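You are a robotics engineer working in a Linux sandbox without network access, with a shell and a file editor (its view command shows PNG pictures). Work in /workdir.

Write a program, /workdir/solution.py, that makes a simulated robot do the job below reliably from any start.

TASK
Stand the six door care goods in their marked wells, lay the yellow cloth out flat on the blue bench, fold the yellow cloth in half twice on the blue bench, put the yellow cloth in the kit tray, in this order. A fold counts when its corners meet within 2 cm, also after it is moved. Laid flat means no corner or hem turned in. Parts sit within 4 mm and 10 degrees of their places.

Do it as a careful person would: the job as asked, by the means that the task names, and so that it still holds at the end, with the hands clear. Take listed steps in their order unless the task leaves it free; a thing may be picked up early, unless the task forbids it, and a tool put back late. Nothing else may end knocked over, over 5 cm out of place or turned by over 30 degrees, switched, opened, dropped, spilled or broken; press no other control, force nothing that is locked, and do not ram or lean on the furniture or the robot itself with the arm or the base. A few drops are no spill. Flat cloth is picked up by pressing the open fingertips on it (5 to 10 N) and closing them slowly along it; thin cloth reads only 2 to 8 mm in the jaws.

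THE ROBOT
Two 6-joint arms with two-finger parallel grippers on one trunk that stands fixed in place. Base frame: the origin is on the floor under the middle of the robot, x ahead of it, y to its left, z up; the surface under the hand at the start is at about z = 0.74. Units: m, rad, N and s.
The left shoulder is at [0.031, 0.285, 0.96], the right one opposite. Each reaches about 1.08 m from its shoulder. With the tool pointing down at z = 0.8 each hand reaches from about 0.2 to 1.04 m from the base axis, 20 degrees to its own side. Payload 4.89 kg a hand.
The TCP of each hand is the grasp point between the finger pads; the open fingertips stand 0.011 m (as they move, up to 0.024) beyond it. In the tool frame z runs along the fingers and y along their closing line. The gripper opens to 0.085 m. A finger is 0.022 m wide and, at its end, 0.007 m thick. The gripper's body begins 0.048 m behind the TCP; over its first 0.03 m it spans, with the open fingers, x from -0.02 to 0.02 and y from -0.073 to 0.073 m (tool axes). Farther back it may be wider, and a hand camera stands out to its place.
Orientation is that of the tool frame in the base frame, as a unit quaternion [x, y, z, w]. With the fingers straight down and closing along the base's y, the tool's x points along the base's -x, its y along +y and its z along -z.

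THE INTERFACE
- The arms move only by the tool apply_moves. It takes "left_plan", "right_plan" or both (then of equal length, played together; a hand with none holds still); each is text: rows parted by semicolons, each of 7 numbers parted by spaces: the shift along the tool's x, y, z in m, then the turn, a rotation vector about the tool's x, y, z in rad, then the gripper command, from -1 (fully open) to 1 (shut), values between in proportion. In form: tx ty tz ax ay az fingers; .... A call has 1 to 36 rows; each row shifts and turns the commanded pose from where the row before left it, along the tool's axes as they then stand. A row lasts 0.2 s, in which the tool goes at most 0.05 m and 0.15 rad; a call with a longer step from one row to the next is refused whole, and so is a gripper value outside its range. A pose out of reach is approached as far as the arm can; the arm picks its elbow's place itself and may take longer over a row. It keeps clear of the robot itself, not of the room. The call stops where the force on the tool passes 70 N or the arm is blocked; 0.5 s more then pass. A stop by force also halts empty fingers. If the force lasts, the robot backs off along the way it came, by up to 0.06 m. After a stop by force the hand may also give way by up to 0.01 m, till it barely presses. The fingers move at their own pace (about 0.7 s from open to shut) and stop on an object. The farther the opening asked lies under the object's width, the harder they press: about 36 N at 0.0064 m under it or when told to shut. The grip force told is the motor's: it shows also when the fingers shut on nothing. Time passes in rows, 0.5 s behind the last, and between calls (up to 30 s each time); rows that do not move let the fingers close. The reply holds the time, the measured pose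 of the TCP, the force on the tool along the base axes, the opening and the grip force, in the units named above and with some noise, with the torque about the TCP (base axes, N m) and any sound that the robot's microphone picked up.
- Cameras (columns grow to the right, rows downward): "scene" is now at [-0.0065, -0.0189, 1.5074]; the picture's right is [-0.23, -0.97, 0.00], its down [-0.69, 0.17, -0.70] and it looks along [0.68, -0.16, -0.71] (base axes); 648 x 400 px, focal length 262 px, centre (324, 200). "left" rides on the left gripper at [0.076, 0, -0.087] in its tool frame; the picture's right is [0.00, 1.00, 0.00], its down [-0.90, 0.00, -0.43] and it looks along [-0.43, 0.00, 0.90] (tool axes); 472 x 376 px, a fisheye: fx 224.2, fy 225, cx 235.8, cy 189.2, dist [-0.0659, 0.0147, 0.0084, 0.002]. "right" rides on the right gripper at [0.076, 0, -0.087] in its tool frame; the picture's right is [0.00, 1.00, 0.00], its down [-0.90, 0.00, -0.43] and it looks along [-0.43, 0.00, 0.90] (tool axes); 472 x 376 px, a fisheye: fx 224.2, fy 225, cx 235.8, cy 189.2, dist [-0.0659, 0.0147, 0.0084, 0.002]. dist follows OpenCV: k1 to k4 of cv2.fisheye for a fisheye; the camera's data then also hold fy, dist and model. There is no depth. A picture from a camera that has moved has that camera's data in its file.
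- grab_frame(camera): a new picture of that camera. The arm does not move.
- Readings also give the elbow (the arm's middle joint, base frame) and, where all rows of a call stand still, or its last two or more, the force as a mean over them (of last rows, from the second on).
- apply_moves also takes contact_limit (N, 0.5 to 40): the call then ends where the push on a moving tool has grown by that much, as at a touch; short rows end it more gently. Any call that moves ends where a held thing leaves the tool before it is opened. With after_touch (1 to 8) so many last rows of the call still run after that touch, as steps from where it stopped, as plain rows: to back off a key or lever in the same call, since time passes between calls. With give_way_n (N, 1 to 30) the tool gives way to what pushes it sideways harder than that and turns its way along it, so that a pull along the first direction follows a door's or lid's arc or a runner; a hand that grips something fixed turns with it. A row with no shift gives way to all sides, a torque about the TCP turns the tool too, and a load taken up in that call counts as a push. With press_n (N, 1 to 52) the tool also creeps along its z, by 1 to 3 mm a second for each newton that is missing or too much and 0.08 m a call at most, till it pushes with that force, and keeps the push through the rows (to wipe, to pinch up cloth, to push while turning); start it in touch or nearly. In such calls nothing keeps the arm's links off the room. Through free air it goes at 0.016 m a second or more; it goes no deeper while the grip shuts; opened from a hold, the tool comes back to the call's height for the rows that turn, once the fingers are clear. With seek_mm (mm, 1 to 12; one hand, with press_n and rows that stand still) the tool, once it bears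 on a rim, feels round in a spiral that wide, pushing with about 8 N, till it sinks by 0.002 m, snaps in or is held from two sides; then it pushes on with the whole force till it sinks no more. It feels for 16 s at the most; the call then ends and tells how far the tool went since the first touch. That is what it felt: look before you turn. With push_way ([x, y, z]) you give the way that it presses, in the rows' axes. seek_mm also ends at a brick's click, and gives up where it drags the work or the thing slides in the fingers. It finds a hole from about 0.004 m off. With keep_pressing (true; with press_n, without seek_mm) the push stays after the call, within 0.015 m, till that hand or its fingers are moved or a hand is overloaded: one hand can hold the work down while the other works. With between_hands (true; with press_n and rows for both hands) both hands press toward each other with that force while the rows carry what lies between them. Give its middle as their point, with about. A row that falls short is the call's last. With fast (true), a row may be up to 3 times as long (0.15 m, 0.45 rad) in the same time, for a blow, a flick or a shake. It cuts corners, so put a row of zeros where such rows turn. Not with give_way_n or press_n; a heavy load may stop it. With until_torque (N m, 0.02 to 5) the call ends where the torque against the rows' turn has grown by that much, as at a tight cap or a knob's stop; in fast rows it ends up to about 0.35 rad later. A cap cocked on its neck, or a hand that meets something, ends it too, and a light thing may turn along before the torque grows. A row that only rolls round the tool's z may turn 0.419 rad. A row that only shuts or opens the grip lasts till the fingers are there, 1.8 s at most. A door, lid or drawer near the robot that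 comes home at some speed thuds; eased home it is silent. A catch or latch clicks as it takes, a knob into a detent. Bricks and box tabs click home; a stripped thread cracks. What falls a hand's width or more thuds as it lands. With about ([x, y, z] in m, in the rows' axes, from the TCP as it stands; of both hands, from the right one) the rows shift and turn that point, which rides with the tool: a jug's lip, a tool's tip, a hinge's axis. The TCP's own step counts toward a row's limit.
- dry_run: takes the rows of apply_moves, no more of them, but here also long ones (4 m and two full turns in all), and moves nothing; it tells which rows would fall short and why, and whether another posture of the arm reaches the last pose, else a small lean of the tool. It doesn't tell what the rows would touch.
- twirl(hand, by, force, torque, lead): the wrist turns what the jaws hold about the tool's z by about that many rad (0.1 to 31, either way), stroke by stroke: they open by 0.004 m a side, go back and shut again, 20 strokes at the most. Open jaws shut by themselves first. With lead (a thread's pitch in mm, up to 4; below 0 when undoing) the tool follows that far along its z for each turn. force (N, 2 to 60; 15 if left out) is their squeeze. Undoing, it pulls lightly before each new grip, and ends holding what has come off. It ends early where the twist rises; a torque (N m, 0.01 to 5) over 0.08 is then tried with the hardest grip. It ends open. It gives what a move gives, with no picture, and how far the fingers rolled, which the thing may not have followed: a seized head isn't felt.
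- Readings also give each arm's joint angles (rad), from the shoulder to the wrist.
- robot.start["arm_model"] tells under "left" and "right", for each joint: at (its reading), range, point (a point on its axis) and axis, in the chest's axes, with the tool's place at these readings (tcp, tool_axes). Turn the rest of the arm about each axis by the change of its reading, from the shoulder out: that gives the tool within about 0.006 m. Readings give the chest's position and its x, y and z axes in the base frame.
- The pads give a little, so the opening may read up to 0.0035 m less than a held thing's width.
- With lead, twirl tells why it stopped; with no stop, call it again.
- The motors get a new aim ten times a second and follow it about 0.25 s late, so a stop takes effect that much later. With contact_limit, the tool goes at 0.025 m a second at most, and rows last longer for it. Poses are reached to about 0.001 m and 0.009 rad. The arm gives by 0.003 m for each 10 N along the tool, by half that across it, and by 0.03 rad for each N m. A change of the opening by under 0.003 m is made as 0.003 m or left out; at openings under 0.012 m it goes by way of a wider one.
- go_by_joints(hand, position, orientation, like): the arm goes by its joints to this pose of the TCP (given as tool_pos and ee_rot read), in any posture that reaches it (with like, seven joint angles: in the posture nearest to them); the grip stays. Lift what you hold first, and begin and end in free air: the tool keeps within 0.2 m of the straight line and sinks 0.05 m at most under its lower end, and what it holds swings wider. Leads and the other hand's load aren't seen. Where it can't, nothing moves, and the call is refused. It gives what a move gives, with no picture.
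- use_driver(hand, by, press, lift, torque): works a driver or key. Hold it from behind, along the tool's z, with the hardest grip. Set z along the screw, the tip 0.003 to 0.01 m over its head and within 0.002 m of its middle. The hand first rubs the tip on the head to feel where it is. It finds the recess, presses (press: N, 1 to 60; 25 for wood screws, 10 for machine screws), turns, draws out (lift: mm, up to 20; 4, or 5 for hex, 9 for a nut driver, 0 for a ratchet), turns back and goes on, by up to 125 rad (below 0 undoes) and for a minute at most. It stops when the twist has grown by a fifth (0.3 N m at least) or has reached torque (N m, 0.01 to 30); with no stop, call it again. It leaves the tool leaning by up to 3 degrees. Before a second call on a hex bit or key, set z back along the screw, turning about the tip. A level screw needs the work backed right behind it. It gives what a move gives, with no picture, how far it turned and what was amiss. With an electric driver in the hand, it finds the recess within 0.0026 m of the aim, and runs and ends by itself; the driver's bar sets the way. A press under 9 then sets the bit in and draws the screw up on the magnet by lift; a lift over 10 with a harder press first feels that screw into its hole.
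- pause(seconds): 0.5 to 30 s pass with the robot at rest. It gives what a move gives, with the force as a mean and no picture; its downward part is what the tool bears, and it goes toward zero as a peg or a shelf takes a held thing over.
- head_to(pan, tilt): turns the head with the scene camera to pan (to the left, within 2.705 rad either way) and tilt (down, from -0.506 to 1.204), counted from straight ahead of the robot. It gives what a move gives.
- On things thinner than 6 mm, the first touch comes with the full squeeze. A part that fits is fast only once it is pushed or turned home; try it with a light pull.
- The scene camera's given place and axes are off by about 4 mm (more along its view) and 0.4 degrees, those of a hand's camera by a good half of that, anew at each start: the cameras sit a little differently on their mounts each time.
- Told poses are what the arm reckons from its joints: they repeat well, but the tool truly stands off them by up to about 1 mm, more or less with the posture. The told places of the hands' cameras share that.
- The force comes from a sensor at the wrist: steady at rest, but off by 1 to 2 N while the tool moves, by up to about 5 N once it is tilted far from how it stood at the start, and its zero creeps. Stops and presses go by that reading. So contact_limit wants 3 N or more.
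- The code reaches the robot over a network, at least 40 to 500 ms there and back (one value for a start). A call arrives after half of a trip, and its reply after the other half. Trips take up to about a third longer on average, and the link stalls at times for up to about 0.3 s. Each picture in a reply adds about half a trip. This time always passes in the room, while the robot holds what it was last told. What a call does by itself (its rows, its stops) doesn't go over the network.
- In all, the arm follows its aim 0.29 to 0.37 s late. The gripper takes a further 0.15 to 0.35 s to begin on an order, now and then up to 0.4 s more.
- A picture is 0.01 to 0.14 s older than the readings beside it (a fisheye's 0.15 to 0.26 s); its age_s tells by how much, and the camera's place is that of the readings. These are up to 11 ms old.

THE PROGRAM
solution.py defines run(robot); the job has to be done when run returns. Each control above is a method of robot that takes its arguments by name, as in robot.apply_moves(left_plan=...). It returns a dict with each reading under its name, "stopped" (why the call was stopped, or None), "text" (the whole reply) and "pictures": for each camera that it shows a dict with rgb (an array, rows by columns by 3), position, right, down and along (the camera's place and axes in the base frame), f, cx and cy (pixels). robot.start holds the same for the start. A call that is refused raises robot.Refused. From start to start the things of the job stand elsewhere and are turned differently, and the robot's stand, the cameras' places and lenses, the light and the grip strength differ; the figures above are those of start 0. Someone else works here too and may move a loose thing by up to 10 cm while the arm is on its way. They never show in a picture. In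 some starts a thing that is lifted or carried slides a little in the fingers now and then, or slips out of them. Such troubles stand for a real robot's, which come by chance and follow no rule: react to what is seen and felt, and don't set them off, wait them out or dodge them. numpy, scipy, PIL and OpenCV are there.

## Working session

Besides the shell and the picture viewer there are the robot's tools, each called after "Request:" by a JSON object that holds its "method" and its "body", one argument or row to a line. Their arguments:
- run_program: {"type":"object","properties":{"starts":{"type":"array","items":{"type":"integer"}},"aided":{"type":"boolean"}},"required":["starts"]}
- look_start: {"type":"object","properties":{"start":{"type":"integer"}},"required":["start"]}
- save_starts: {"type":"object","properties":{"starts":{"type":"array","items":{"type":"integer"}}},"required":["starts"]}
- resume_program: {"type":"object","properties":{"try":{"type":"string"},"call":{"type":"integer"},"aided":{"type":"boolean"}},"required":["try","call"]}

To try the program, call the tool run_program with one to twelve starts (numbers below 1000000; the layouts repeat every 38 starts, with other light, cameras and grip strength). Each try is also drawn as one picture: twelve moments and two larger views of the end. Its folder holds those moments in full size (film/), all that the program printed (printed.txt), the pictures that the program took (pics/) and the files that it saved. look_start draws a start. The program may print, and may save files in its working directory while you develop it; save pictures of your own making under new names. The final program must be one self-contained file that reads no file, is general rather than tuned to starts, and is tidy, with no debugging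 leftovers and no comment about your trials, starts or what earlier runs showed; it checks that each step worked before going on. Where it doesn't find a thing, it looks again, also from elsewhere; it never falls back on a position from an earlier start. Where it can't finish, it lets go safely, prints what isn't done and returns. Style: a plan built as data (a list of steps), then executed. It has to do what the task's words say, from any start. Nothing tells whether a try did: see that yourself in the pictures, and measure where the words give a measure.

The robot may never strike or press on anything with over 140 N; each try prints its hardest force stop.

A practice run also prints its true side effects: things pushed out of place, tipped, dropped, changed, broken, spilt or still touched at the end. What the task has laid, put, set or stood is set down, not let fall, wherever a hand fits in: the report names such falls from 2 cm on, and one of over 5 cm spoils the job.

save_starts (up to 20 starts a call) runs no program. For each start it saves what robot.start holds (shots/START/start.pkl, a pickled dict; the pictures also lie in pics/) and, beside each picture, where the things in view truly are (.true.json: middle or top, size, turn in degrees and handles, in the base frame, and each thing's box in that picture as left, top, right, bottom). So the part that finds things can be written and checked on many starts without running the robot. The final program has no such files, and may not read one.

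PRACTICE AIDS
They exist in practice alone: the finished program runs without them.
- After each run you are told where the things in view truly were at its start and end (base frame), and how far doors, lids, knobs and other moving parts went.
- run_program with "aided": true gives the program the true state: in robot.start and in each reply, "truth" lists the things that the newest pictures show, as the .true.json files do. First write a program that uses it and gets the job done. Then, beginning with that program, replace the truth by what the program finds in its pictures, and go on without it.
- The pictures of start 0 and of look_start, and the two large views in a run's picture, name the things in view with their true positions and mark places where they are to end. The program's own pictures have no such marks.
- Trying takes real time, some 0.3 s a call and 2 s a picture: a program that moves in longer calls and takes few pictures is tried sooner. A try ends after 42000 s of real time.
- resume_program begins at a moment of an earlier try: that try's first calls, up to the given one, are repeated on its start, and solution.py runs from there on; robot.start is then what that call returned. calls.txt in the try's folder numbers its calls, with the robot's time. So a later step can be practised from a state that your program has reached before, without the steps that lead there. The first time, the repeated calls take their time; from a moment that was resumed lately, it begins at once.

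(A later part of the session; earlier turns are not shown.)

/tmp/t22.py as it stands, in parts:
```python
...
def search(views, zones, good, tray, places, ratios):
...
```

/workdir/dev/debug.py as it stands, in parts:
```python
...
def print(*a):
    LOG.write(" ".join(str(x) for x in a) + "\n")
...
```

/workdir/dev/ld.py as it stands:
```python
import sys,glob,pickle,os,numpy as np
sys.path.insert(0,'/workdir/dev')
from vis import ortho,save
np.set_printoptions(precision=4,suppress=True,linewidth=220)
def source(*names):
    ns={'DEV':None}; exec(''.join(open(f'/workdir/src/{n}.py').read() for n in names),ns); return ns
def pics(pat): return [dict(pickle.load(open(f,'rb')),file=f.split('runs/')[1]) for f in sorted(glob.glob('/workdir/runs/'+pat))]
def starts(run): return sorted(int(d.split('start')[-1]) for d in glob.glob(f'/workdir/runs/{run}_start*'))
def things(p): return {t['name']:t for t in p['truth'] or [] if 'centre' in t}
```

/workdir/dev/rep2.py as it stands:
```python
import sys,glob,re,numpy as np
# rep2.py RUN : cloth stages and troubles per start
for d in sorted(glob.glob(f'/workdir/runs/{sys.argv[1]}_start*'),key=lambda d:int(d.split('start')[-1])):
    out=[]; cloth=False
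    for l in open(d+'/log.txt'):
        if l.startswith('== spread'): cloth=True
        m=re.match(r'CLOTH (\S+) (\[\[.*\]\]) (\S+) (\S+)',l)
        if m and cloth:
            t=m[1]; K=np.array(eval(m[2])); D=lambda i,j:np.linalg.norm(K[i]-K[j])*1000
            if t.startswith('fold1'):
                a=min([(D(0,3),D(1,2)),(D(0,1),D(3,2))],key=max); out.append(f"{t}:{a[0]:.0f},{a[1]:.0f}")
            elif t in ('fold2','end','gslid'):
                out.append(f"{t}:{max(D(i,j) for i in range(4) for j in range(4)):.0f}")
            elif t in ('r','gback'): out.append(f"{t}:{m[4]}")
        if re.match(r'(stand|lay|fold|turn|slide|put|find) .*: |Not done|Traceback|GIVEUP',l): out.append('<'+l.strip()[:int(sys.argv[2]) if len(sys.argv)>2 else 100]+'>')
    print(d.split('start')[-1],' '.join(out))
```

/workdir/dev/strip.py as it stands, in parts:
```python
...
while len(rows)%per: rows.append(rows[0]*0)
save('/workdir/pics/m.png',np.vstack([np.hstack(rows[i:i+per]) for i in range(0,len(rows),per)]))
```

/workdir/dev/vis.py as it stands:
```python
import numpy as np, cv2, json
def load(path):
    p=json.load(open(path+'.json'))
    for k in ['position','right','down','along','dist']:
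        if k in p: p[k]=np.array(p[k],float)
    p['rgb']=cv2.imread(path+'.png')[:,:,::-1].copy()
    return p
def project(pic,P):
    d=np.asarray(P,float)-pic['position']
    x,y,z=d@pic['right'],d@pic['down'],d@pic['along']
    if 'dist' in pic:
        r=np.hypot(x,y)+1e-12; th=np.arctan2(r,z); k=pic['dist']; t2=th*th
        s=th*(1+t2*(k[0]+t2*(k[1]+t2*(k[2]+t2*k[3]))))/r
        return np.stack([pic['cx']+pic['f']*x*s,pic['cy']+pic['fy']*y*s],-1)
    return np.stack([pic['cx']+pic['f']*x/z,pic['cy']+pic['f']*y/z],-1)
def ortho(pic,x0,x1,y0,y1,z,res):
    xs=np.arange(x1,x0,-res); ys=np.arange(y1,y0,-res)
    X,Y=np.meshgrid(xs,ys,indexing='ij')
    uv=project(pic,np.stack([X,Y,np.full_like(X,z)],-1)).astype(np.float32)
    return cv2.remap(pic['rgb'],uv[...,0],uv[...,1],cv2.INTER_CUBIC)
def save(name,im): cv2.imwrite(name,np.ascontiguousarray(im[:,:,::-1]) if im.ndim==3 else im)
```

```bash
cd /workdir && ls runs/027_start52/*.pkl | awk -F/ '{print $3}' | sed -n 48,58p; ls runs/027_start52/film; cat dev/strip.py | head -30; cat > dev/raw.py <<'E'
import sys,pickle,glob,numpy as np,cv2
# raw.py scale per file... : montage of raw pictures (pkl or png) -> pics/m.png
s=float(sys.argv[1]); per=int(sys.argv[2]); ims=[]
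for f in sys.argv[3:]:
    im=pickle.load(open(f,'rb'))['rgb'][...,:3][...,::-1].copy() if f.endswith('pkl') else cv2.imread(f)
    im=cv2.resize(im,(int(472*s),int(376*s)),interpolation=cv2.INTER_AREA if s<1 else cv2.INTER_CUBIC)
    cv2.putText(im,f.split('start')[-1][:28],(3,14),0,.45,(0,255,255),1); ims.append(im)
while len(ims)%per: ims.append(0*ims[0])
cv2.imwrite('/workdir/pics/m.png',np.vstack([np.hstack(ims[i:i+per]) for i in range(0,len(ims),per)]))
E
python dev/raw.py 1 3 $(ls runs/027_start52/d0*_g_right.pkl | head -1) $(ls runs/027_start52/d0*_r_right.pkl | head -1) runs/027_start52/film/09*.png
```

```text
d048_spread_right.pkl
d049_g_right.pkl
d050_r_right.pkl
d051_spread_right.pkl
d052_spread_right.pkl
d053_spread_right.pkl
d054_spread_right.pkl
d055_spread_right.pkl
d056_spread_right.pkl
d057_spread_right.pkl
d058_g_right.pkl
00_0s.png
01_24s.png
02_69s.png
03_94s.png
04_118s.png
05_175s.png
06_220s.png
07_308s.png
08_382s.png
09_474s.png
10_657s.png
11_691s.png
import sys,glob,pickle; sys.path.insert(0,'/workdir/dev')
from vis import *
# strip.py run starts tags scale
run=sys.argv[1]; starts=sys.argv[2].split(','); tags=sys.argv[3].split(','); res=float(sys.argv[4]); per=int(sys.argv[5]) if len(sys.argv)>5 else 1
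rows=[]
for s in starts:
    row=[]
    for tag in tags:
        fs=sorted(glob.glob(f'/workdir/runs/{run}_start{s}/d*_{tag}_*.pkl'))
        n=len(np.arange(0.98,0.56,-res)); im=np.zeros((n,len(np.arange(0.13,-0.29,-res)),3),np.uint8)
        if fs:
            p=pickle.load(open(fs[-1],'rb')); im=ortho(p,0.56,0.98,-0.29,0.13,0.742,res)
            for t in p['truth'] or []:
                if t['name']=='yellow cloth':
                    for i,c in enumerate(t['own_corners']): cv2.circle(im,(int((0.13-c[1])/res),int((0.98-c[0])/res)),2,[(255,0,0),(0,160,0),(0,0,255),(0,0,0)][i],-1)
                    cv2.putText(im,f"{s} {tag} {t['lies_open']}",(2,12),0,0.45,(255,255,255),1)
        row.append(im)
    rows.append(np.hstack(row))
while len(rows)%per: rows.append(rows[0]*0)
save('/workdir/pics/m.png',np.vstack([np.hstack(rows[i:i+per]) for i in range(0,len(rows),per)]))
```

View /workdir/pics/m.png

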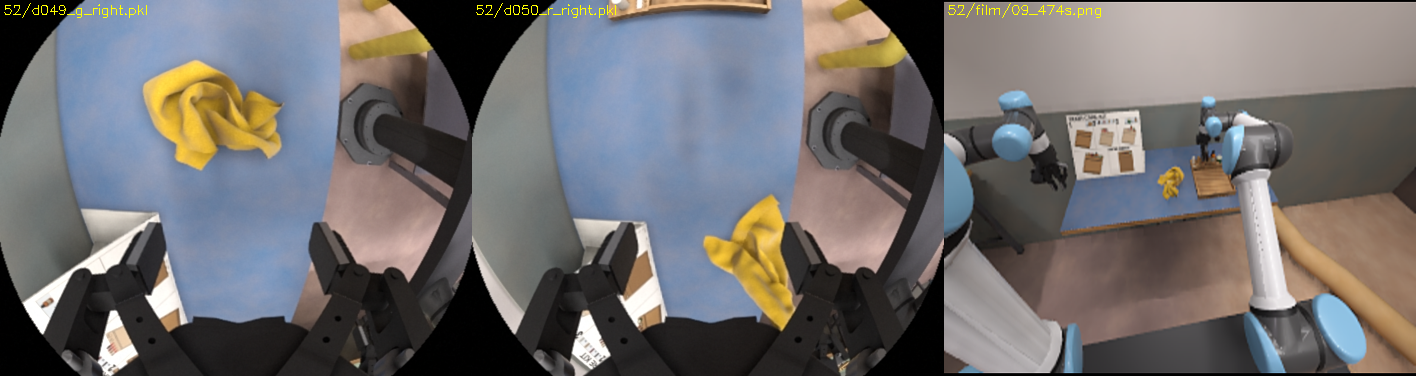

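```bash
cd /workdir && f(){ ls runs/027_start$1/d*_{g,r}_right.pkl | sort | head -$2; }; python dev/raw.py 0.62 6 $(f 53 12) $(f 47 6) ; for s in 53 47; do awk '/== spread/{f=1} f' runs/027_start$s/log.txt | grep "press_n': 7\|contact_limit': 3\|CLOTH r\|lay the" | cut -c1-190 | head -24; echo; done
```

```text
  t=575.3 l [ 0.7463 -0.0095  0.7651] e5.0 w=0.0461 g=0.9 F=[-0.3, 2.1, 6.8] r [ 0.7462 -0.0685  0.766 ] e4.4 w=0.0451 g=0.2 F=[0.4, -1.2, 1.9] {'press_n': 7}  (14s)
  t=583.2 l [ 0.7459 -0.009   0.7673] e2.3 w=0.0045 g=9.5 F=[-0.4, 1.7, 7.1] r [ 0.7462 -0.0689  0.7678] e1.8 w=0.0038 g=16.0 F=[0.1, -1.7, 6.8] {'press_n': 7}  (124s)
  t=592.1 l [ 0.6815 -0.057   1.0881] e161.3 w=0.0029 g=44.3 F=[-0.8, 0.7, -0.6] r [ 0.6793 -0.1228  1.091 ] e161.4 w=0.0029 g=10.7 F=[-0.3, -1.3, 1.0] {'contact_limit': 3} {'stopped': "stop
CLOTH r [[0.864, -0.053, 0.756], [0.854, -0.133, 0.795], [0.768, -0.153, 0.741], [0.678, -0.074, 0.75]] 0.802 0.23
  t=619.1 l [ 0.6971 -0.081   0.765 ] e4.8 w=0.0451 g=1.2 F=[-0.9, 1.8, 6.8] r [ 0.7293 -0.1376  0.7661] e4.2 w=0.0451 g=0.5 F=[-0.2, -2.0, 3.9] {'press_n': 7}  (11s)
  t=628.0 l [ 0.6974 -0.0815  0.7674] e2.5 w=0.0032 g=11.9 F=[-0.4, 0.6, 8.0] r [ 0.7293 -0.137   0.768 ] e2.0 w=0.0035 g=11.7 F=[1.2, -0.8, 6.5] {'press_n': 7}  (104s)
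  t=640.7 l [ 0.6824 -0.0563  1.0886] e160.6 w=0.0019 g=43.5 F=[-1.2, -1.0, 0.9] r [ 0.6803 -0.1231  1.0888] e161.2 w=0.0029 g=38.5 F=[0.9, -0.3, 0.0] {'contact_limit': 3} {'stopped': "stopp
CLOTH r [[0.74, -0.027, 0.749], [0.666, -0.108, 0.741], [0.816, -0.126, 0.765], [0.866, -0.045, 0.776]] 0.785 0.28
  t=667.6 l [ 0.6992 -0.0822  0.7658] e5.3 w=0.0454 g=1.4 F=[0.0, 0.8, 6.8] r [ 0.7054 -0.1333  0.7656] e4.5 w=0.0454 g=0.5 F=[0.4, -0.9, 1.5] {'press_n': 7}  (18s)
  t=676.1 l [ 0.7005 -0.0805  0.7683] e3.3 w=0.0029 g=43.9 F=[2.7, 1.9, 6.4] r [ 0.7052 -0.134   0.7674] e1.9 w=0.0029 g=18.6 F=[-3.7, -1.3, 6.4] {'press_n': 7}  (122s)
  t=680.5 l [ 0.6805 -0.0627  1.0899] e167.0 w=0.0026 g=43.5 F=[1.7, 2.4, -0.7] r [ 0.6803 -0.1177  1.0893] e166.6 w=0.0029 g=18.6 F=[-1.6, -2.9, 0.4] {'contact_limit': 3} {'stopped': "stopp
CLOTH r [[0.822, -0.037, 0.744], [0.852, -0.085, 0.753], [0.801, -0.102, 0.741], [0.709, -0.125, 0.745]] 0.792 0.22
lay the cloth out flat: the cloth lies loose, not flat
  t=713.9 l [ 0.7402 -0.0582  0.7652] e4.7 w=0.0445 g=0.1 F=[0.0, 0.5, 3.7] r [ 0.7343 -0.1156  0.7655] e4.1 w=0.0451 g=0.5 F=[0.2, -0.9, 2.8] {'press_n': 7}  (15s)
  t=718.4 l [ 0.7403 -0.0587  0.7702] e5.0 w=0.0038 g=44.0 F=[0.1, -0.7, 9.8] r [ 0.7353 -0.1157  0.7693] e3.9 w=0.0045 g=44.3 F=[2.5, 1.1, 7.0] {'press_n': 7}  (63s)
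  t=722.5 l [ 0.6798 -0.0614  1.0894] e165.7 w=0.0035 g=43.3 F=[0.1, -0.1, 0.3] r [ 0.6803 -0.119   1.0886] e165.3 w=0.0038 g=44.1 F=[0.8, -1.1, 0.1] {'contact_limit': 3} {'stopped': "stoppe
CLOTH r [[0.792, -0.039, 0.741], [0.705, -0.091, 0.741], [0.851, -0.062, 0.756], [0.827, -0.106, 0.763]] 0.787 0.21
  t=750.0 l [ 0.7347 -0.0959  0.7647] e4.8 w=0.0445 g=2.1 F=[-2.0, 5.5, 1.9] r [ 0.7627 -0.1253  0.7673] e2.8 w=0.0448 g=0.0 F=[2.3, -5.9, 4.3] {'press_n': 7}  (17s)
  t=766.7 l [ 0.7405 -0.0936  0.7671] e6.7 w=0.0029 g=43.8 F=[13.1, 9.6, 7.1] r [ 0.7587 -0.1278  0.7689] e5.0 w=0.0029 g=14.4 F=[-13.3, -10.2, 4.4] {'press_n': 7}  (186s)
  t=771.1 l [ 0.6802 -0.0715  1.0884] e175.8 w=0.0029 g=43.5 F=[-0.6, 1.2, -0.2] r [ 0.6803 -0.1093  1.0921] e174.9 w=0.0029 g=13.1 F=[1.3, -2.7, 0.4] {'contact_limit': 3} {'stopped': "stopp
CLOTH r [[0.694, -0.009, 0.742], [0.858, -0.052, 0.764], [0.742, -0.061, 0.741], [0.588, -0.096, 0.741]] 0.776 0.45
lay the cloth out flat: a hand has missed the cloth or a layer of it
  t=862.3 l [0.7    0.0354 1.0934] e65.8 w=0.0019 g=44.2 F=[-0.2, -2.1, -0.5] r [ 0.7    -0.2155  1.0937] e65.7 w=0.0019 g=14.0 F=[0.2, 0.8, 0.7] {'contact_limit': 3} {'stopped': "stopped in
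CLOTH r [[0.894, 0.005, 0.753], [0.623, 0.021, 0.741], [0.674, -0.26, 0.741], [0.85, -0.186, 0.747]] 0.769 0.79

  t=608.5 l [ 0.8262 -0.0134  0.765 ] e5.2 w=0.0461 g=0.8 F=[2.0, -0.3, 6.1] r [ 0.8135 -0.0786  0.7648] e5.9 w=0.0464 g=1.2 F=[-1.9, -2.5, 5.9] {'press_n': 7}  (18s)
  t=616.4 l [ 0.8266 -0.0132  0.768 ] e3.0 w=0.0059 g=6.8 F=[2.9, -1.3, 7.0] r [ 0.8129 -0.0794  0.7669] e2.3 w=0.0036 g=7.3 F=[-1.3, -1.0, 7.5] {'press_n': 7}  (118s)
  t=632.8 l [ 0.6826 -0.0518  1.0887] e156.1 w=0.0036 g=22.3 F=[1.7, -1.2, 0.4] r [ 0.6824 -0.1292  1.0894] e155.1 w=0.0023 g=16.6 F=[-1.6, -0.4, -0.9] {'contact_limit': 3} {'stopped': "stop
CLOTH r [[0.858, -0.068, 0.745], [0.87, -0.152, 0.783], [0.693, -0.138, 0.741], [0.759, -0.019, 0.741]] 0.798 0.27
  t=657.6 l [ 0.7167 -0.1244  0.7692] e2.1 w=0.0445 g=0.0 F=[-0.5, 17.7, 0.2] r [ 0.7436 -0.1544  0.7662] e2.0 w=0.0448 g=0.0 F=[1.0, -18.3, 0.9] {'press_n': 7}  (11s)
  t=665.3 l [ 0.7167 -0.1246  0.7715] e2.3 w=0.0000 g=17.3 F=[-0.2, 17.2, 2.3] r [ 0.744  -0.1541  0.7681] e2.0 w=0.0020 g=3.6 F=[0.1, -18.3, 1.0] {'press_n': 7}  (67s)
lay the cloth out flat: a hand has missed the cloth or a layer of it
  t=691.4 l [ 0.7521 -0.0964  0.7652] e5.2 w=0.0448 g=0.7 F=[2.0, 0.7, 8.4] r [ 0.7204 -0.1477  0.7654] e4.3 w=0.0461 g=0.5 F=[-2.0, -1.8, 4.8] {'press_n': 7}  (14s)
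  t=699.1 l [ 0.7522 -0.0959  0.7675] e2.4 w=0.0029 g=5.2 F=[0.8, -0.4, 8.0] r [ 0.7217 -0.1483  0.7681] e3.1 w=0.0023 g=8.0 F=[0.1, -0.9, 6.6] {'press_n': 7}  (75s)
  t=710.4 l [ 0.6787 -0.0584  1.0888] e162.7 w=0.0020 g=19.9 F=[2.4, -2.3, 1.1] r [ 0.6814 -0.1212  1.0883] e163.1 w=0.0023 g=18.0 F=[-1.2, 0.7, -0.9] {'contact_limit': 3} {'stopped': "stopp
CLOTH r [[0.652, 0.001, 0.741], [0.656, -0.173, 0.741], [0.858, -0.14, 0.746], [0.851, -0.043, 0.775]] 0.78 0.48
  t=755.7 l [0.6987 0.0558 1.0931] e45.5 w=0.0016 g=22.2 F=[1.3, -3.2, 1.1] r [ 0.6991 -0.2358  1.0929] e45.4 w=0.0016 g=21.7 F=[-1.3, 2.3, -1.2] {'contact_limit': 3} {'stopped': "stopped in
CLOTH r [[0.911, 0.044, 0.742], [0.895, -0.246, 0.742], [0.602, -0.228, 0.741], [0.617, 0.062, 0.741]] 0.747 0.99
```

View /workdir/pics/m.png

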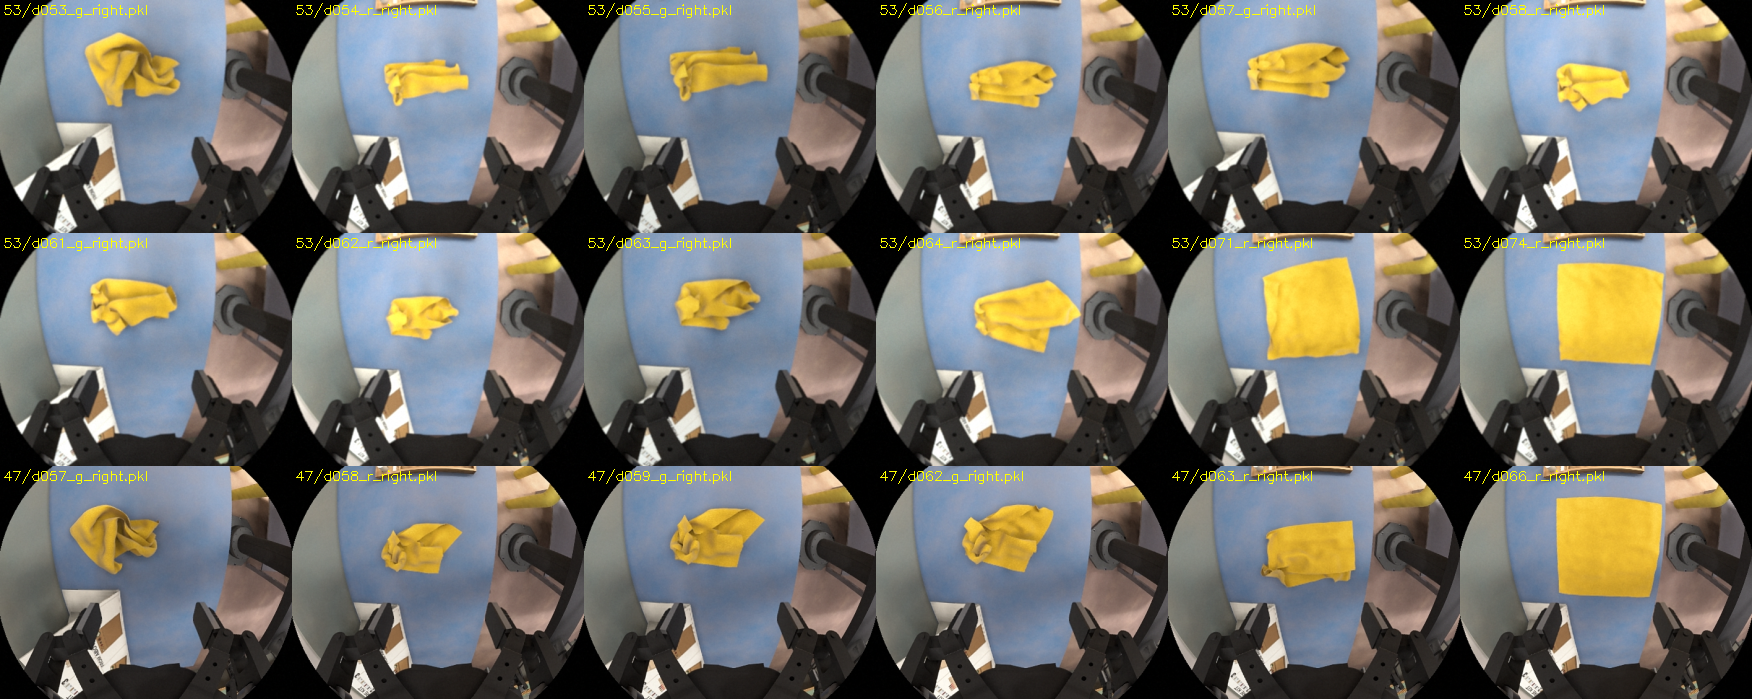

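```bash
cd /workdir
cat > dev/heap.py <<'E'
import sys,glob,re,numpy as np
V=lambda l:[np.array(m.split(),float) for m in re.findall(r'[lr] \[([^\]]*)\] e',l)]
for run in sys.argv[1:]:
  for d in sorted(glob.glob(f'/workdir/runs/{run}_start*'),key=lambda d:int(d.split('start')[-1])):
    L=open(d+'/log.txt').read().split('\n'); out=[]; cur=None
    for l in L:
        if "press_n': 7" in l and len(V(l))==2:
            a,b=V(l); cur=f"P{np.linalg.norm(a-b)*1000:.0f}"+('s' if abs(a[0]-b[0])>.15 else '')+'('+','.join(w[3:] for w in re.findall(r'w=(\S+)',l))+')'
        elif "contact_limit': 3" in l and len(V(l))==2:
            a,b=V(l); out.append((cur or 'D')+f">{np.linalg.norm(a-b)*1000:.0f}"); cur=None
        m=re.match(r'CLOTH (r\d*) (\[\[.*\]\]) (\S+) (\S+)',l)
        if m: out.append(m[4])
    print(run,d.split('start')[-1],' '.join(out))
E
python dev/heap.py 019 020 024 027
```

```text
019 2 P74(019,080)>264 0.77 0.99
019 4 P79(032,035)>170 0.54 D>207 0.82 P252s(032,045)>258 0.63 0.99
019 5 P73(028,031)>248 0.72 0.98
019 8 P77(014,025)>273 0.8 0.98
019 10 P82(028,028)>241 0.7 0.99
019 12 P74(075,039)>230 0.63 0.99
019 13 P73(083,045)>193 0.59 D>272 0.99
019 21 P70(020,024)>264 0.79 0.99
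019 27 P62(050,076)>170 0.63 D>274 0.98
019 31 P90(031,023)>260 0.72 0.99
019 34 P61(032,032)>223 0.64 0.97
019 36 P108(020,031)>229 0.55 D>211 0.84 P252s(031,027)>258 0.65 0.98
020 1 P65(097,032)>239 0.72 0.75 0.75 0.75 0.75 0.75
020 2 P73(034,084)>141 0.38 P54(049,023)>57 0.53 D>272 0.99
020 3 P67(039,084)>275 0.66 0.97 D>271 1.0
020 6 P64(069,026)>231 0.67 0.99
020 7 P67(064,073)>179 0.64 0.99
020 9 P70(068,040)>183 0.5 0.55 D>283 0.99
020 11 P79(032,032)>179 0.63 D>270 0.98
020 13 P70(077,045)>177 0.56 D>273 1.0
020 14 P70(096,032)>190 0.52 D>275 1.0
020 16 P66(032,036)>145 0.45 D>275 0.99 D>268 1.0
020 21 P69(028,044)>245 0.78 0.99
020 27 P65(025,032)>163 0.5 D>280 0.98
024 0 P68(045,032)>226 0.6 1.0
024 1 P64(105,041)>203 0.57 D>218 0.86 P247s(067,032)>254 0.69 0.98
024 3 P67(096,033)>170 0.57 D>270 1.0
024 5 P76(019,037)>262 0.72 0.99
024 7 P67(031,031)>217 0.71 0.98
024 16 P66(032,040)>170 0.52 D>220 0.87 P244s(021,021)>261 0.72 1.0
024 17 P64(064,080)>264 0.76 0.99
024 18 P76(068,036)>153 0.55 D>222 0.86 P238s(025,104)>252 0.77 0.99
024 21 P71(020,032)>279 0.8 0.99
024 23 P69(047,027)>183 0.49 D>273 0.99
024 28 P78(015,032)>234 0.69 0.99
024 33 P69(029,031)>197 0.54 D>210 0.94 D>267 1.0
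027 40 P71(027,067)>204 0.63 D>266 0.98
027 42 P78(032,032)>220 0.64 0.99
027 44 P62(059,035)>124 0.44 D>227 0.84 P251s(035,041)>257 0.68 0.99
027 46 P74(027,023)>232 0.64 0.99
027 47 P68(059,036)>77 0.27 P61(029,023)>63 0.48 D>292 0.99
027 48 P78(023,036)>233 0.63 D>237 0.89 P250s(031,021)>262 0.8 1.0 1.0
027 49 P77(035,032)>124 0.37 P149(032,024)>172 0.63 D>254 0.98
027 50 P73(029,029)>223 0.63 0.98
027 51 P70(079,029)>268 0.81 1.0
027 52 P67(066,035)>164 0.24
027 53 P60(045,038)>66 0.23 P64(032,035)>67 0.28 P54(029,029)>55 0.22 P57(038,045)>58 0.21 P39(029,029)>38 0.45 D>251 0.79 0.98
027 57 P63(023,031)>179 0.54 D>267 0.99
```

```bash
cd /workdir && for s in 48 51 44 57; do echo "--- $s"; awk '/== gf1/{f=1} /== gturn/{f=0} f' runs/027_start$s/log.txt | grep "CLOTH\|BELOW\|OUTL" | cut -c1-200;  grep -A1 "^CLOTH r " runs/027_start$s/log.txt | tail -2 | cut -c1-200; done; cat dev/crop.py
```

```text
--- 48
CLOTH gdrag [[0.573, 0.053, 0.734], [0.854, 0.036, 0.742], [0.867, -0.241, 0.741], [0.573, -0.243, 0.732]] 0.75 1.0
CLOTH gbit [[0.574, 0.051, 0.756], [0.854, 0.036, 0.742], [0.867, -0.241, 0.741], [0.574, -0.241, 0.756]] 0.757 1.0
CLOTH gf1 [[0.64, 0.054, 0.807], [0.614, 0.04, 0.747], [0.6, -0.237, 0.741], [0.64, -0.238, 0.81]] 0.81 0.51
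BELOW [0.605 0.04 ] due [0.604 0.056]
CLOTH gf1 [[0.64, 0.054, 0.807], [0.614, 0.04, 0.747], [0.6, -0.237, 0.741], [0.64, -0.238, 0.81]] 0.81 0.51
BELOW [ 0.601 -0.235] due [ 0.604 -0.236]
CLOTH fold1 [[0.596, 0.049, 0.746], [0.614, 0.036, 0.746], [0.594, -0.24, 0.741], [0.596, -0.245, 0.741]] 0.754 0.5
OUTLINE area 0.514 len [0.148  0.296  0.1436 0.2981] blunt [0.0011 0.0043 0.0016 0.0015] waves [0.005  0.0029 0.0018 0.0022] corners [[0.599, 0.054], [0.747, 0.053], [0.742, -0.243], [0.598, -0.244]]
CLOTH r [[0.596, 0.052, 0.745], [0.878, 0.041, 0.742], [0.897, -0.235, 0.741], [0.601, -0.244, 0.741]] 0.75 1.0
OUTLINE area 1.017 len [0.2921 0.2913 0.2946 0.2951] blunt [0.0015 0.0086 0.0015 0.0024] waves [0.002  0.0016 0.0014 0.0011] corners [[0.595, 0.053], [0.887, 0.059], [0.896, -0.232], [0.601, -0.242]]
--- 51
CLOTH gdrag [[0.573, 0.06, 0.728], [0.578, -0.217, 0.749], [0.868, -0.232, 0.741], [0.865, 0.061, 0.741]] 0.749 0.99
CLOTH gbit [[0.573, 0.059, 0.757], [0.587, -0.214, 0.75], [0.868, -0.232, 0.741], [0.865, 0.061, 0.741]] 0.757 0.99
CLOTH gf1 [[0.641, 0.053, 0.808], [0.654, -0.22, 0.801], [0.6, -0.24, 0.743], [0.603, 0.055, 0.741]] 0.808 0.52
BELOW [0.604 0.052] due [0.604 0.056]
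CLOTH gf1 [[0.641, 0.053, 0.808], [0.654, -0.22, 0.8], [0.6, -0.24, 0.743], [0.603, 0.055, 0.741]] 0.808 0.52
BELOW [ 0.603 -0.238] due [ 0.604 -0.236]
CLOTH fold1 [[0.598, 0.054, 0.741], [0.612, -0.224, 0.751], [0.6, -0.24, 0.742], [0.603, 0.054, 0.741]] 0.751 0.53
OUTLINE area 0.508 len [0.1468 0.294  0.1462 0.294 ] blunt [0.0023 0.0026 0.0024 0.0022] waves [0.001 0.001 0.001 0.001] corners [[0.6, 0.054], [0.747, 0.054], [0.747, -0.24], [0.601, -0.24]]
CLOTH r [[0.602, 0.061, 0.741], [0.611, -0.215, 0.752], [0.898, -0.234, 0.741], [0.899, 0.058, 0.741]] 0.752 1.0
OUTLINE area 1.012 len [0.2953 0.2957 0.2912 0.2896] blunt [0.0025 0.0049 0.0007 0.0102] waves [0.001  0.0047 0.0018 0.0012] corners [[0.604, 0.061], [0.9, 0.061], [0.894, -0.235], [0.603, -0.229]]
--- 44
CLOTH gdrag [[0.866, 0.054, 0.741], [0.579, 0.049, 0.749], [0.57, -0.243, 0.742], [0.864, -0.241, 0.745]] 0.751 1.0
CLOTH gbit [[0.866, 0.054, 0.741], [0.586, 0.049, 0.75], [0.575, -0.242, 0.755], [0.864, -0.24, 0.745]] 0.755 1.0
CLOTH gf1 [[0.6, 0.06, 0.743], [0.653, 0.055, 0.801], [0.643, -0.238, 0.806], [0.602, -0.236, 0.741]] 0.807 0.52
BELOW [0.604 0.058] due [0.604 0.056]
CLOTH gf1 [[0.6, 0.06, 0.743], [0.653, 0.055, 0.801], [0.643, -0.238, 0.806], [0.602, -0.236, 0.741]] 0.807 0.52
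BELOW [ 0.604 -0.234] due [ 0.604 -0.236]
CLOTH fold1 [[0.6, 0.06, 0.743], [0.611, 0.056, 0.749], [0.6, -0.236, 0.746], [0.602, -0.236, 0.741]] 0.753 0.52
OUTLINE area 0.51 len [0.146  0.2972 0.1461 0.2922] blunt [0.0001 0.0041 0.0017 0.0015] waves [0.0015 0.001  0.0017 0.001 ] corners [[0.603, 0.056], [0.749, 0.061], [0.749, -0.236], [0.603, -0.236]]
CLOTH r [[0.898, 0.058, 0.741], [0.615, 0.047, 0.755], [0.609, -0.245, 0.747], [0.901, -0.236, 0.745]] 0.755 0.99
OUTLINE area 1.017 len [0.2899 0.2943 0.297  0.2925] blunt [0.0013 0.0009 0.0019 0.0038] waves [0.0019 0.0024 0.0012 0.003 ] corners [[0.607, 0.048], [0.897, 0.057], [0.903, -0.237], [0.606, -0.244]]
--- 57
CLOTH gdrag [[0.58, 0.054, 0.729], [0.573, -0.227, 0.74], [0.87, -0.236, 0.741], [0.869, 0.058, 0.741]] 0.746 0.97
CLOTH gbit [[0.579, 0.054, 0.754], [0.578, -0.228, 0.755], [0.87, -0.236, 0.741], [0.869, 0.058, 0.741]] 0.755 0.97
CLOTH gf1 [[0.645, 0.049, 0.805], [0.644, -0.232, 0.806], [0.599, -0.247, 0.741], [0.597, 0.05, 0.741]] 0.806 0.55
BELOW [0.6   0.049] due [0.604 0.056]
CLOTH gf1 [[0.645, 0.049, 0.805], [0.644, -0.232, 0.806], [0.599, -0.247, 0.741], [0.597, 0.05, 0.741]] 0.806 0.55
BELOW [ 0.599 -0.244] due [ 0.604 -0.236]
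CLOTH fold1 [[0.598, 0.047, 0.742], [0.599, -0.237, 0.743], [0.596, -0.247, 0.741], [0.596, 0.05, 0.741]] 0.751 0.5
OUTLINE area 0.506 len [0.145  0.2939 0.145  0.2952] blunt [0.0032 0.0018 0.0011 0.002 ] waves [0.0028 0.001  0.0079 0.001 ] corners [[0.597, 0.049], [0.742, 0.052], [0.742, -0.242], [0.597, -0.246]]
CLOTH r [[0.601, 0.054, 0.742], [0.602, -0.226, 0.747], [0.897, -0.234, 0.741], [0.895, 0.059, 0.741]] 0.754 0.99
OUTLINE area 1.008 len [0.2928 0.2937 0.2942 0.2876] blunt [0.0051 0.0033 0.0004 0.0048] waves [0.0015 0.0035 0.0015 0.003 ] corners [[0.599, 0.058], [0.891, 0.061], [0.893, -0.232], [0.599, -0.23]]
import sys,glob,pickle; sys.path.insert(0,'/workdir/dev')
from vis import *
import os
cols=int(sys.argv[1]); sc=float(sys.argv[2]); x0,x1,y0,y1=map(int,sys.argv[3].split(','))
ims=[]
for pat in sys.argv[4:]:
  for f in sorted(glob.glob('/workdir/runs/'+pat)):
    p=pickle.load(open(f,'rb')); im=cv2.resize(p['rgb'][y0:y1,x0:x1],None,fx=sc,fy=sc,interpolation=cv2.INTER_CUBIC)
    im=(255*(im/255.)**0.75).astype(np.uint8)
    cv2.putText(im,f.split('/')[-2].split('start')[-1]+' '+os.path.basename(f)[1:-4],(3,14),0,0.5,(255,0,0),1); ims.append(im)
while len(ims)%cols: ims.append(ims[0]*0)
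save('/workdir/pics/m.png',np.vstack([np.hstack(ims[i:i+cols]) for i in range(0,len(ims),cols)]))
```

```bash
cd /workdir && cat > dev/corners.py <<'E'
import sys,glob,pickle; sys.path.insert(0,'/workdir/dev')
from vis import *
# corners.py RUN starts : the last spread picture's four corners
rows=[]
for s in sys.argv[2].split(','):
    p=pickle.load(open(sorted(glob.glob(f'/workdir/runs/{sys.argv[1]}_start{s}/d*_r_*.pkl'))[-1],'rb'))
    K=np.array([t for t in p['truth'] if t['name']=='yellow cloth'][0]['own_corners']); row=[]
    for sx,sy in ((-1,1),(1,1),(1,-1),(-1,-1)):
        c=K[np.argmax(K[:,0]*sx+K[:,1]*sy)]; m=c[:2]-.012*np.array([sx,sy])
        im=ortho(p,m[0]-.04,m[0]+.04,m[1]-.04,m[1]+.04,.742,.0005)[:160,:160].copy(); cv2.circle(im,(int((m[1]+.04-c[1])/.0005),int((m[0]+.04-c[0])/.0005)),2,(255,0,0),-1)
        cv2.putText(im,f"{s} z{(c[2]-.741)*1000:.0f}",(2,12),0,.45,(255,255,255),1); row.append(im)
    rows.append(np.hstack(row))
while len(rows)%2: rows.append(rows[0]*0)
save('/workdir/pics/m.png',np.vstack([np.hstack(rows[i:i+2]) for i in range(0,len(rows),2)]))
E
python dev/corners.py 027 48,51,44,57,53,50,42,40
cat > dev/flat.py <<'E'
import sys,glob,re,numpy as np
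# flat.py RUN... : how far each true corner is from the best square at the last spread look
for run in sys.argv[1:]:
  for d in sorted(glob.glob(f'/workdir/runs/{run}_start*'),key=lambda d:int(d.split('start')[-1])):
    L=open(d+'/log.txt').read().split('\n'); idx=[i for i,l in enumerate(L) if re.match(r'CLOTH r\d* ',l)]
    if not idx: continue
    m=re.match(r'CLOTH (\S+) (\[\[.*\]\]) (\S+) (\S+)',L[idx[-1]]); K=np.array(eval(m[2]))
    K=np.array([K[np.argmax(K[:,0]*sx+K[:,1]*sy)] for sx,sy in ((-1,1),(1,1),(1,-1),(-1,-1))])
    b=re.search(r'blunt (\[[^\]]*\])',L[idx[-1]+1]); 
    side=np.linalg.norm(np.roll(K,-1,0)-K,axis=1)*1000; dg=np.linalg.norm(K[:2]-K[2:],axis=1)*1000
    print(run,d.split('start')[-1],m[4],'z',((K[:,2]-.741)*1000).round(),'sides',side.round(),'diag',dg.round(),'blunt',(np.array(b[1][1:-1].split(),float)*1000).round() if b else '')
E
python dev/flat.py 024 027
```

```text
024 0 1.0 z [0. 0. 0. 3.] sides [292. 293. 294. 283.] diag [412. 410.] blunt [8. 4. 1. 4.]
024 1 0.98 z [2. 6. 2. 9.] sides [285. 292. 291. 290.] diag [410. 409.] blunt [2. 3. 4. 5.]
024 3 1.0 z [0. 0. 0. 7.] sides [294. 294. 292. 285.] diag [416. 408.] blunt [6. 1. 1. 5.]
024 5 0.99 z [0. 0. 0. 0.] sides [292. 295. 293. 282.] diag [412. 409.] blunt [8. 3. 1. 6.]
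024 7 0.98 z [0. 0. 0. 0.] sides [293. 293. 294. 282.] diag [413. 409.] blunt [6. 3. 0. 6.]
024 16 1.0 z [0. 1. 3. 0.] sides [290. 293. 292. 292.] diag [416. 410.] blunt [6. 3. 2. 6.]
024 17 0.99 z [5. 0. 0. 6.] sides [292. 292. 293. 289.] diag [416. 409.] blunt [2. 3. 1. 4.]
024 18 0.99 z [6. 0. 5. 1.] sides [294. 295. 293. 290.] diag [412. 417.] blunt [3. 4. 1. 4.]
024 21 0.99 z [0. 0. 0. 1.] sides [293. 294. 295. 283.] diag [416. 408.] blunt [5. 4. 0. 6.]
024 23 0.99 z [0. 1. 0. 0.] sides [293. 294. 293. 286.] diag [413. 412.] blunt [7. 2. 1. 3.]
024 28 0.99 z [0. 1. 0. 3.] sides [293. 294. 295. 283.] diag [414. 409.] blunt [9. 5. 2. 3.]
024 33 1.0 z [1. 0. 1. 0.] sides [293. 290. 297. 288.] diag [410. 416.] blunt [6. 4. 1. 2.]
027 40 0.98 z [0. 1. 0. 0.] sides [292. 293. 292. 285.] diag [412. 410.] blunt [6. 3. 2. 3.]
027 42 0.99 z [0. 1. 0. 0.] sides [291. 292. 294. 281.] diag [411. 408.] blunt [5. 4. 0. 6.]
027 44 0.99 z [14.  0.  4.  6.] sides [284. 294. 292. 292.] diag [402. 419.] blunt [1. 1. 2. 4.]
027 46 0.99 z [3. 1. 0. 5.] sides [293. 294. 292. 280.] diag [414. 405.] blunt [2. 4. 1. 7.]
027 47 0.99 z [0. 1. 1. 0.] sides [295. 290. 294. 290.] diag [415. 412.] blunt [5. 4. 2. 5.]
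027 48 1.0 z [4. 1. 0. 0.] sides [282. 277. 296. 296.] diag [416. 397.] blunt [2. 9. 2. 2.]
027 49 0.98 z [0. 7. 1. 1.] sides [288. 285. 296. 288.] diag [410. 408.] blunt [5. 2. 1. 4.]
027 50 0.98 z [ 0.  0.  0. 12.] sides [291. 293. 284. 279.] diag [407. 404.] blunt [8. 4. 0. 6.]
027 51 1.0 z [ 0.  0.  0. 11.] sides [297. 292. 288. 276.] diag [418. 397.] blunt [ 2.  5.  1. 10.]
027 52 0.24 z [164.   0.   0.   7.] sides [249.   0. 170. 219.] diag [249. 170.] blunt [  2.  46. 132.   6.]
027 53 0.98 z [ 7. 10.  0.  2.] sides [289. 292. 292. 288.] diag [415. 405.] blunt [4. 1. 2. 6.]
027 57 0.99 z [1. 0. 0. 6.] sides [294. 293. 295. 280.] diag [413. 409.] blunt [5. 3. 0. 5.]
```

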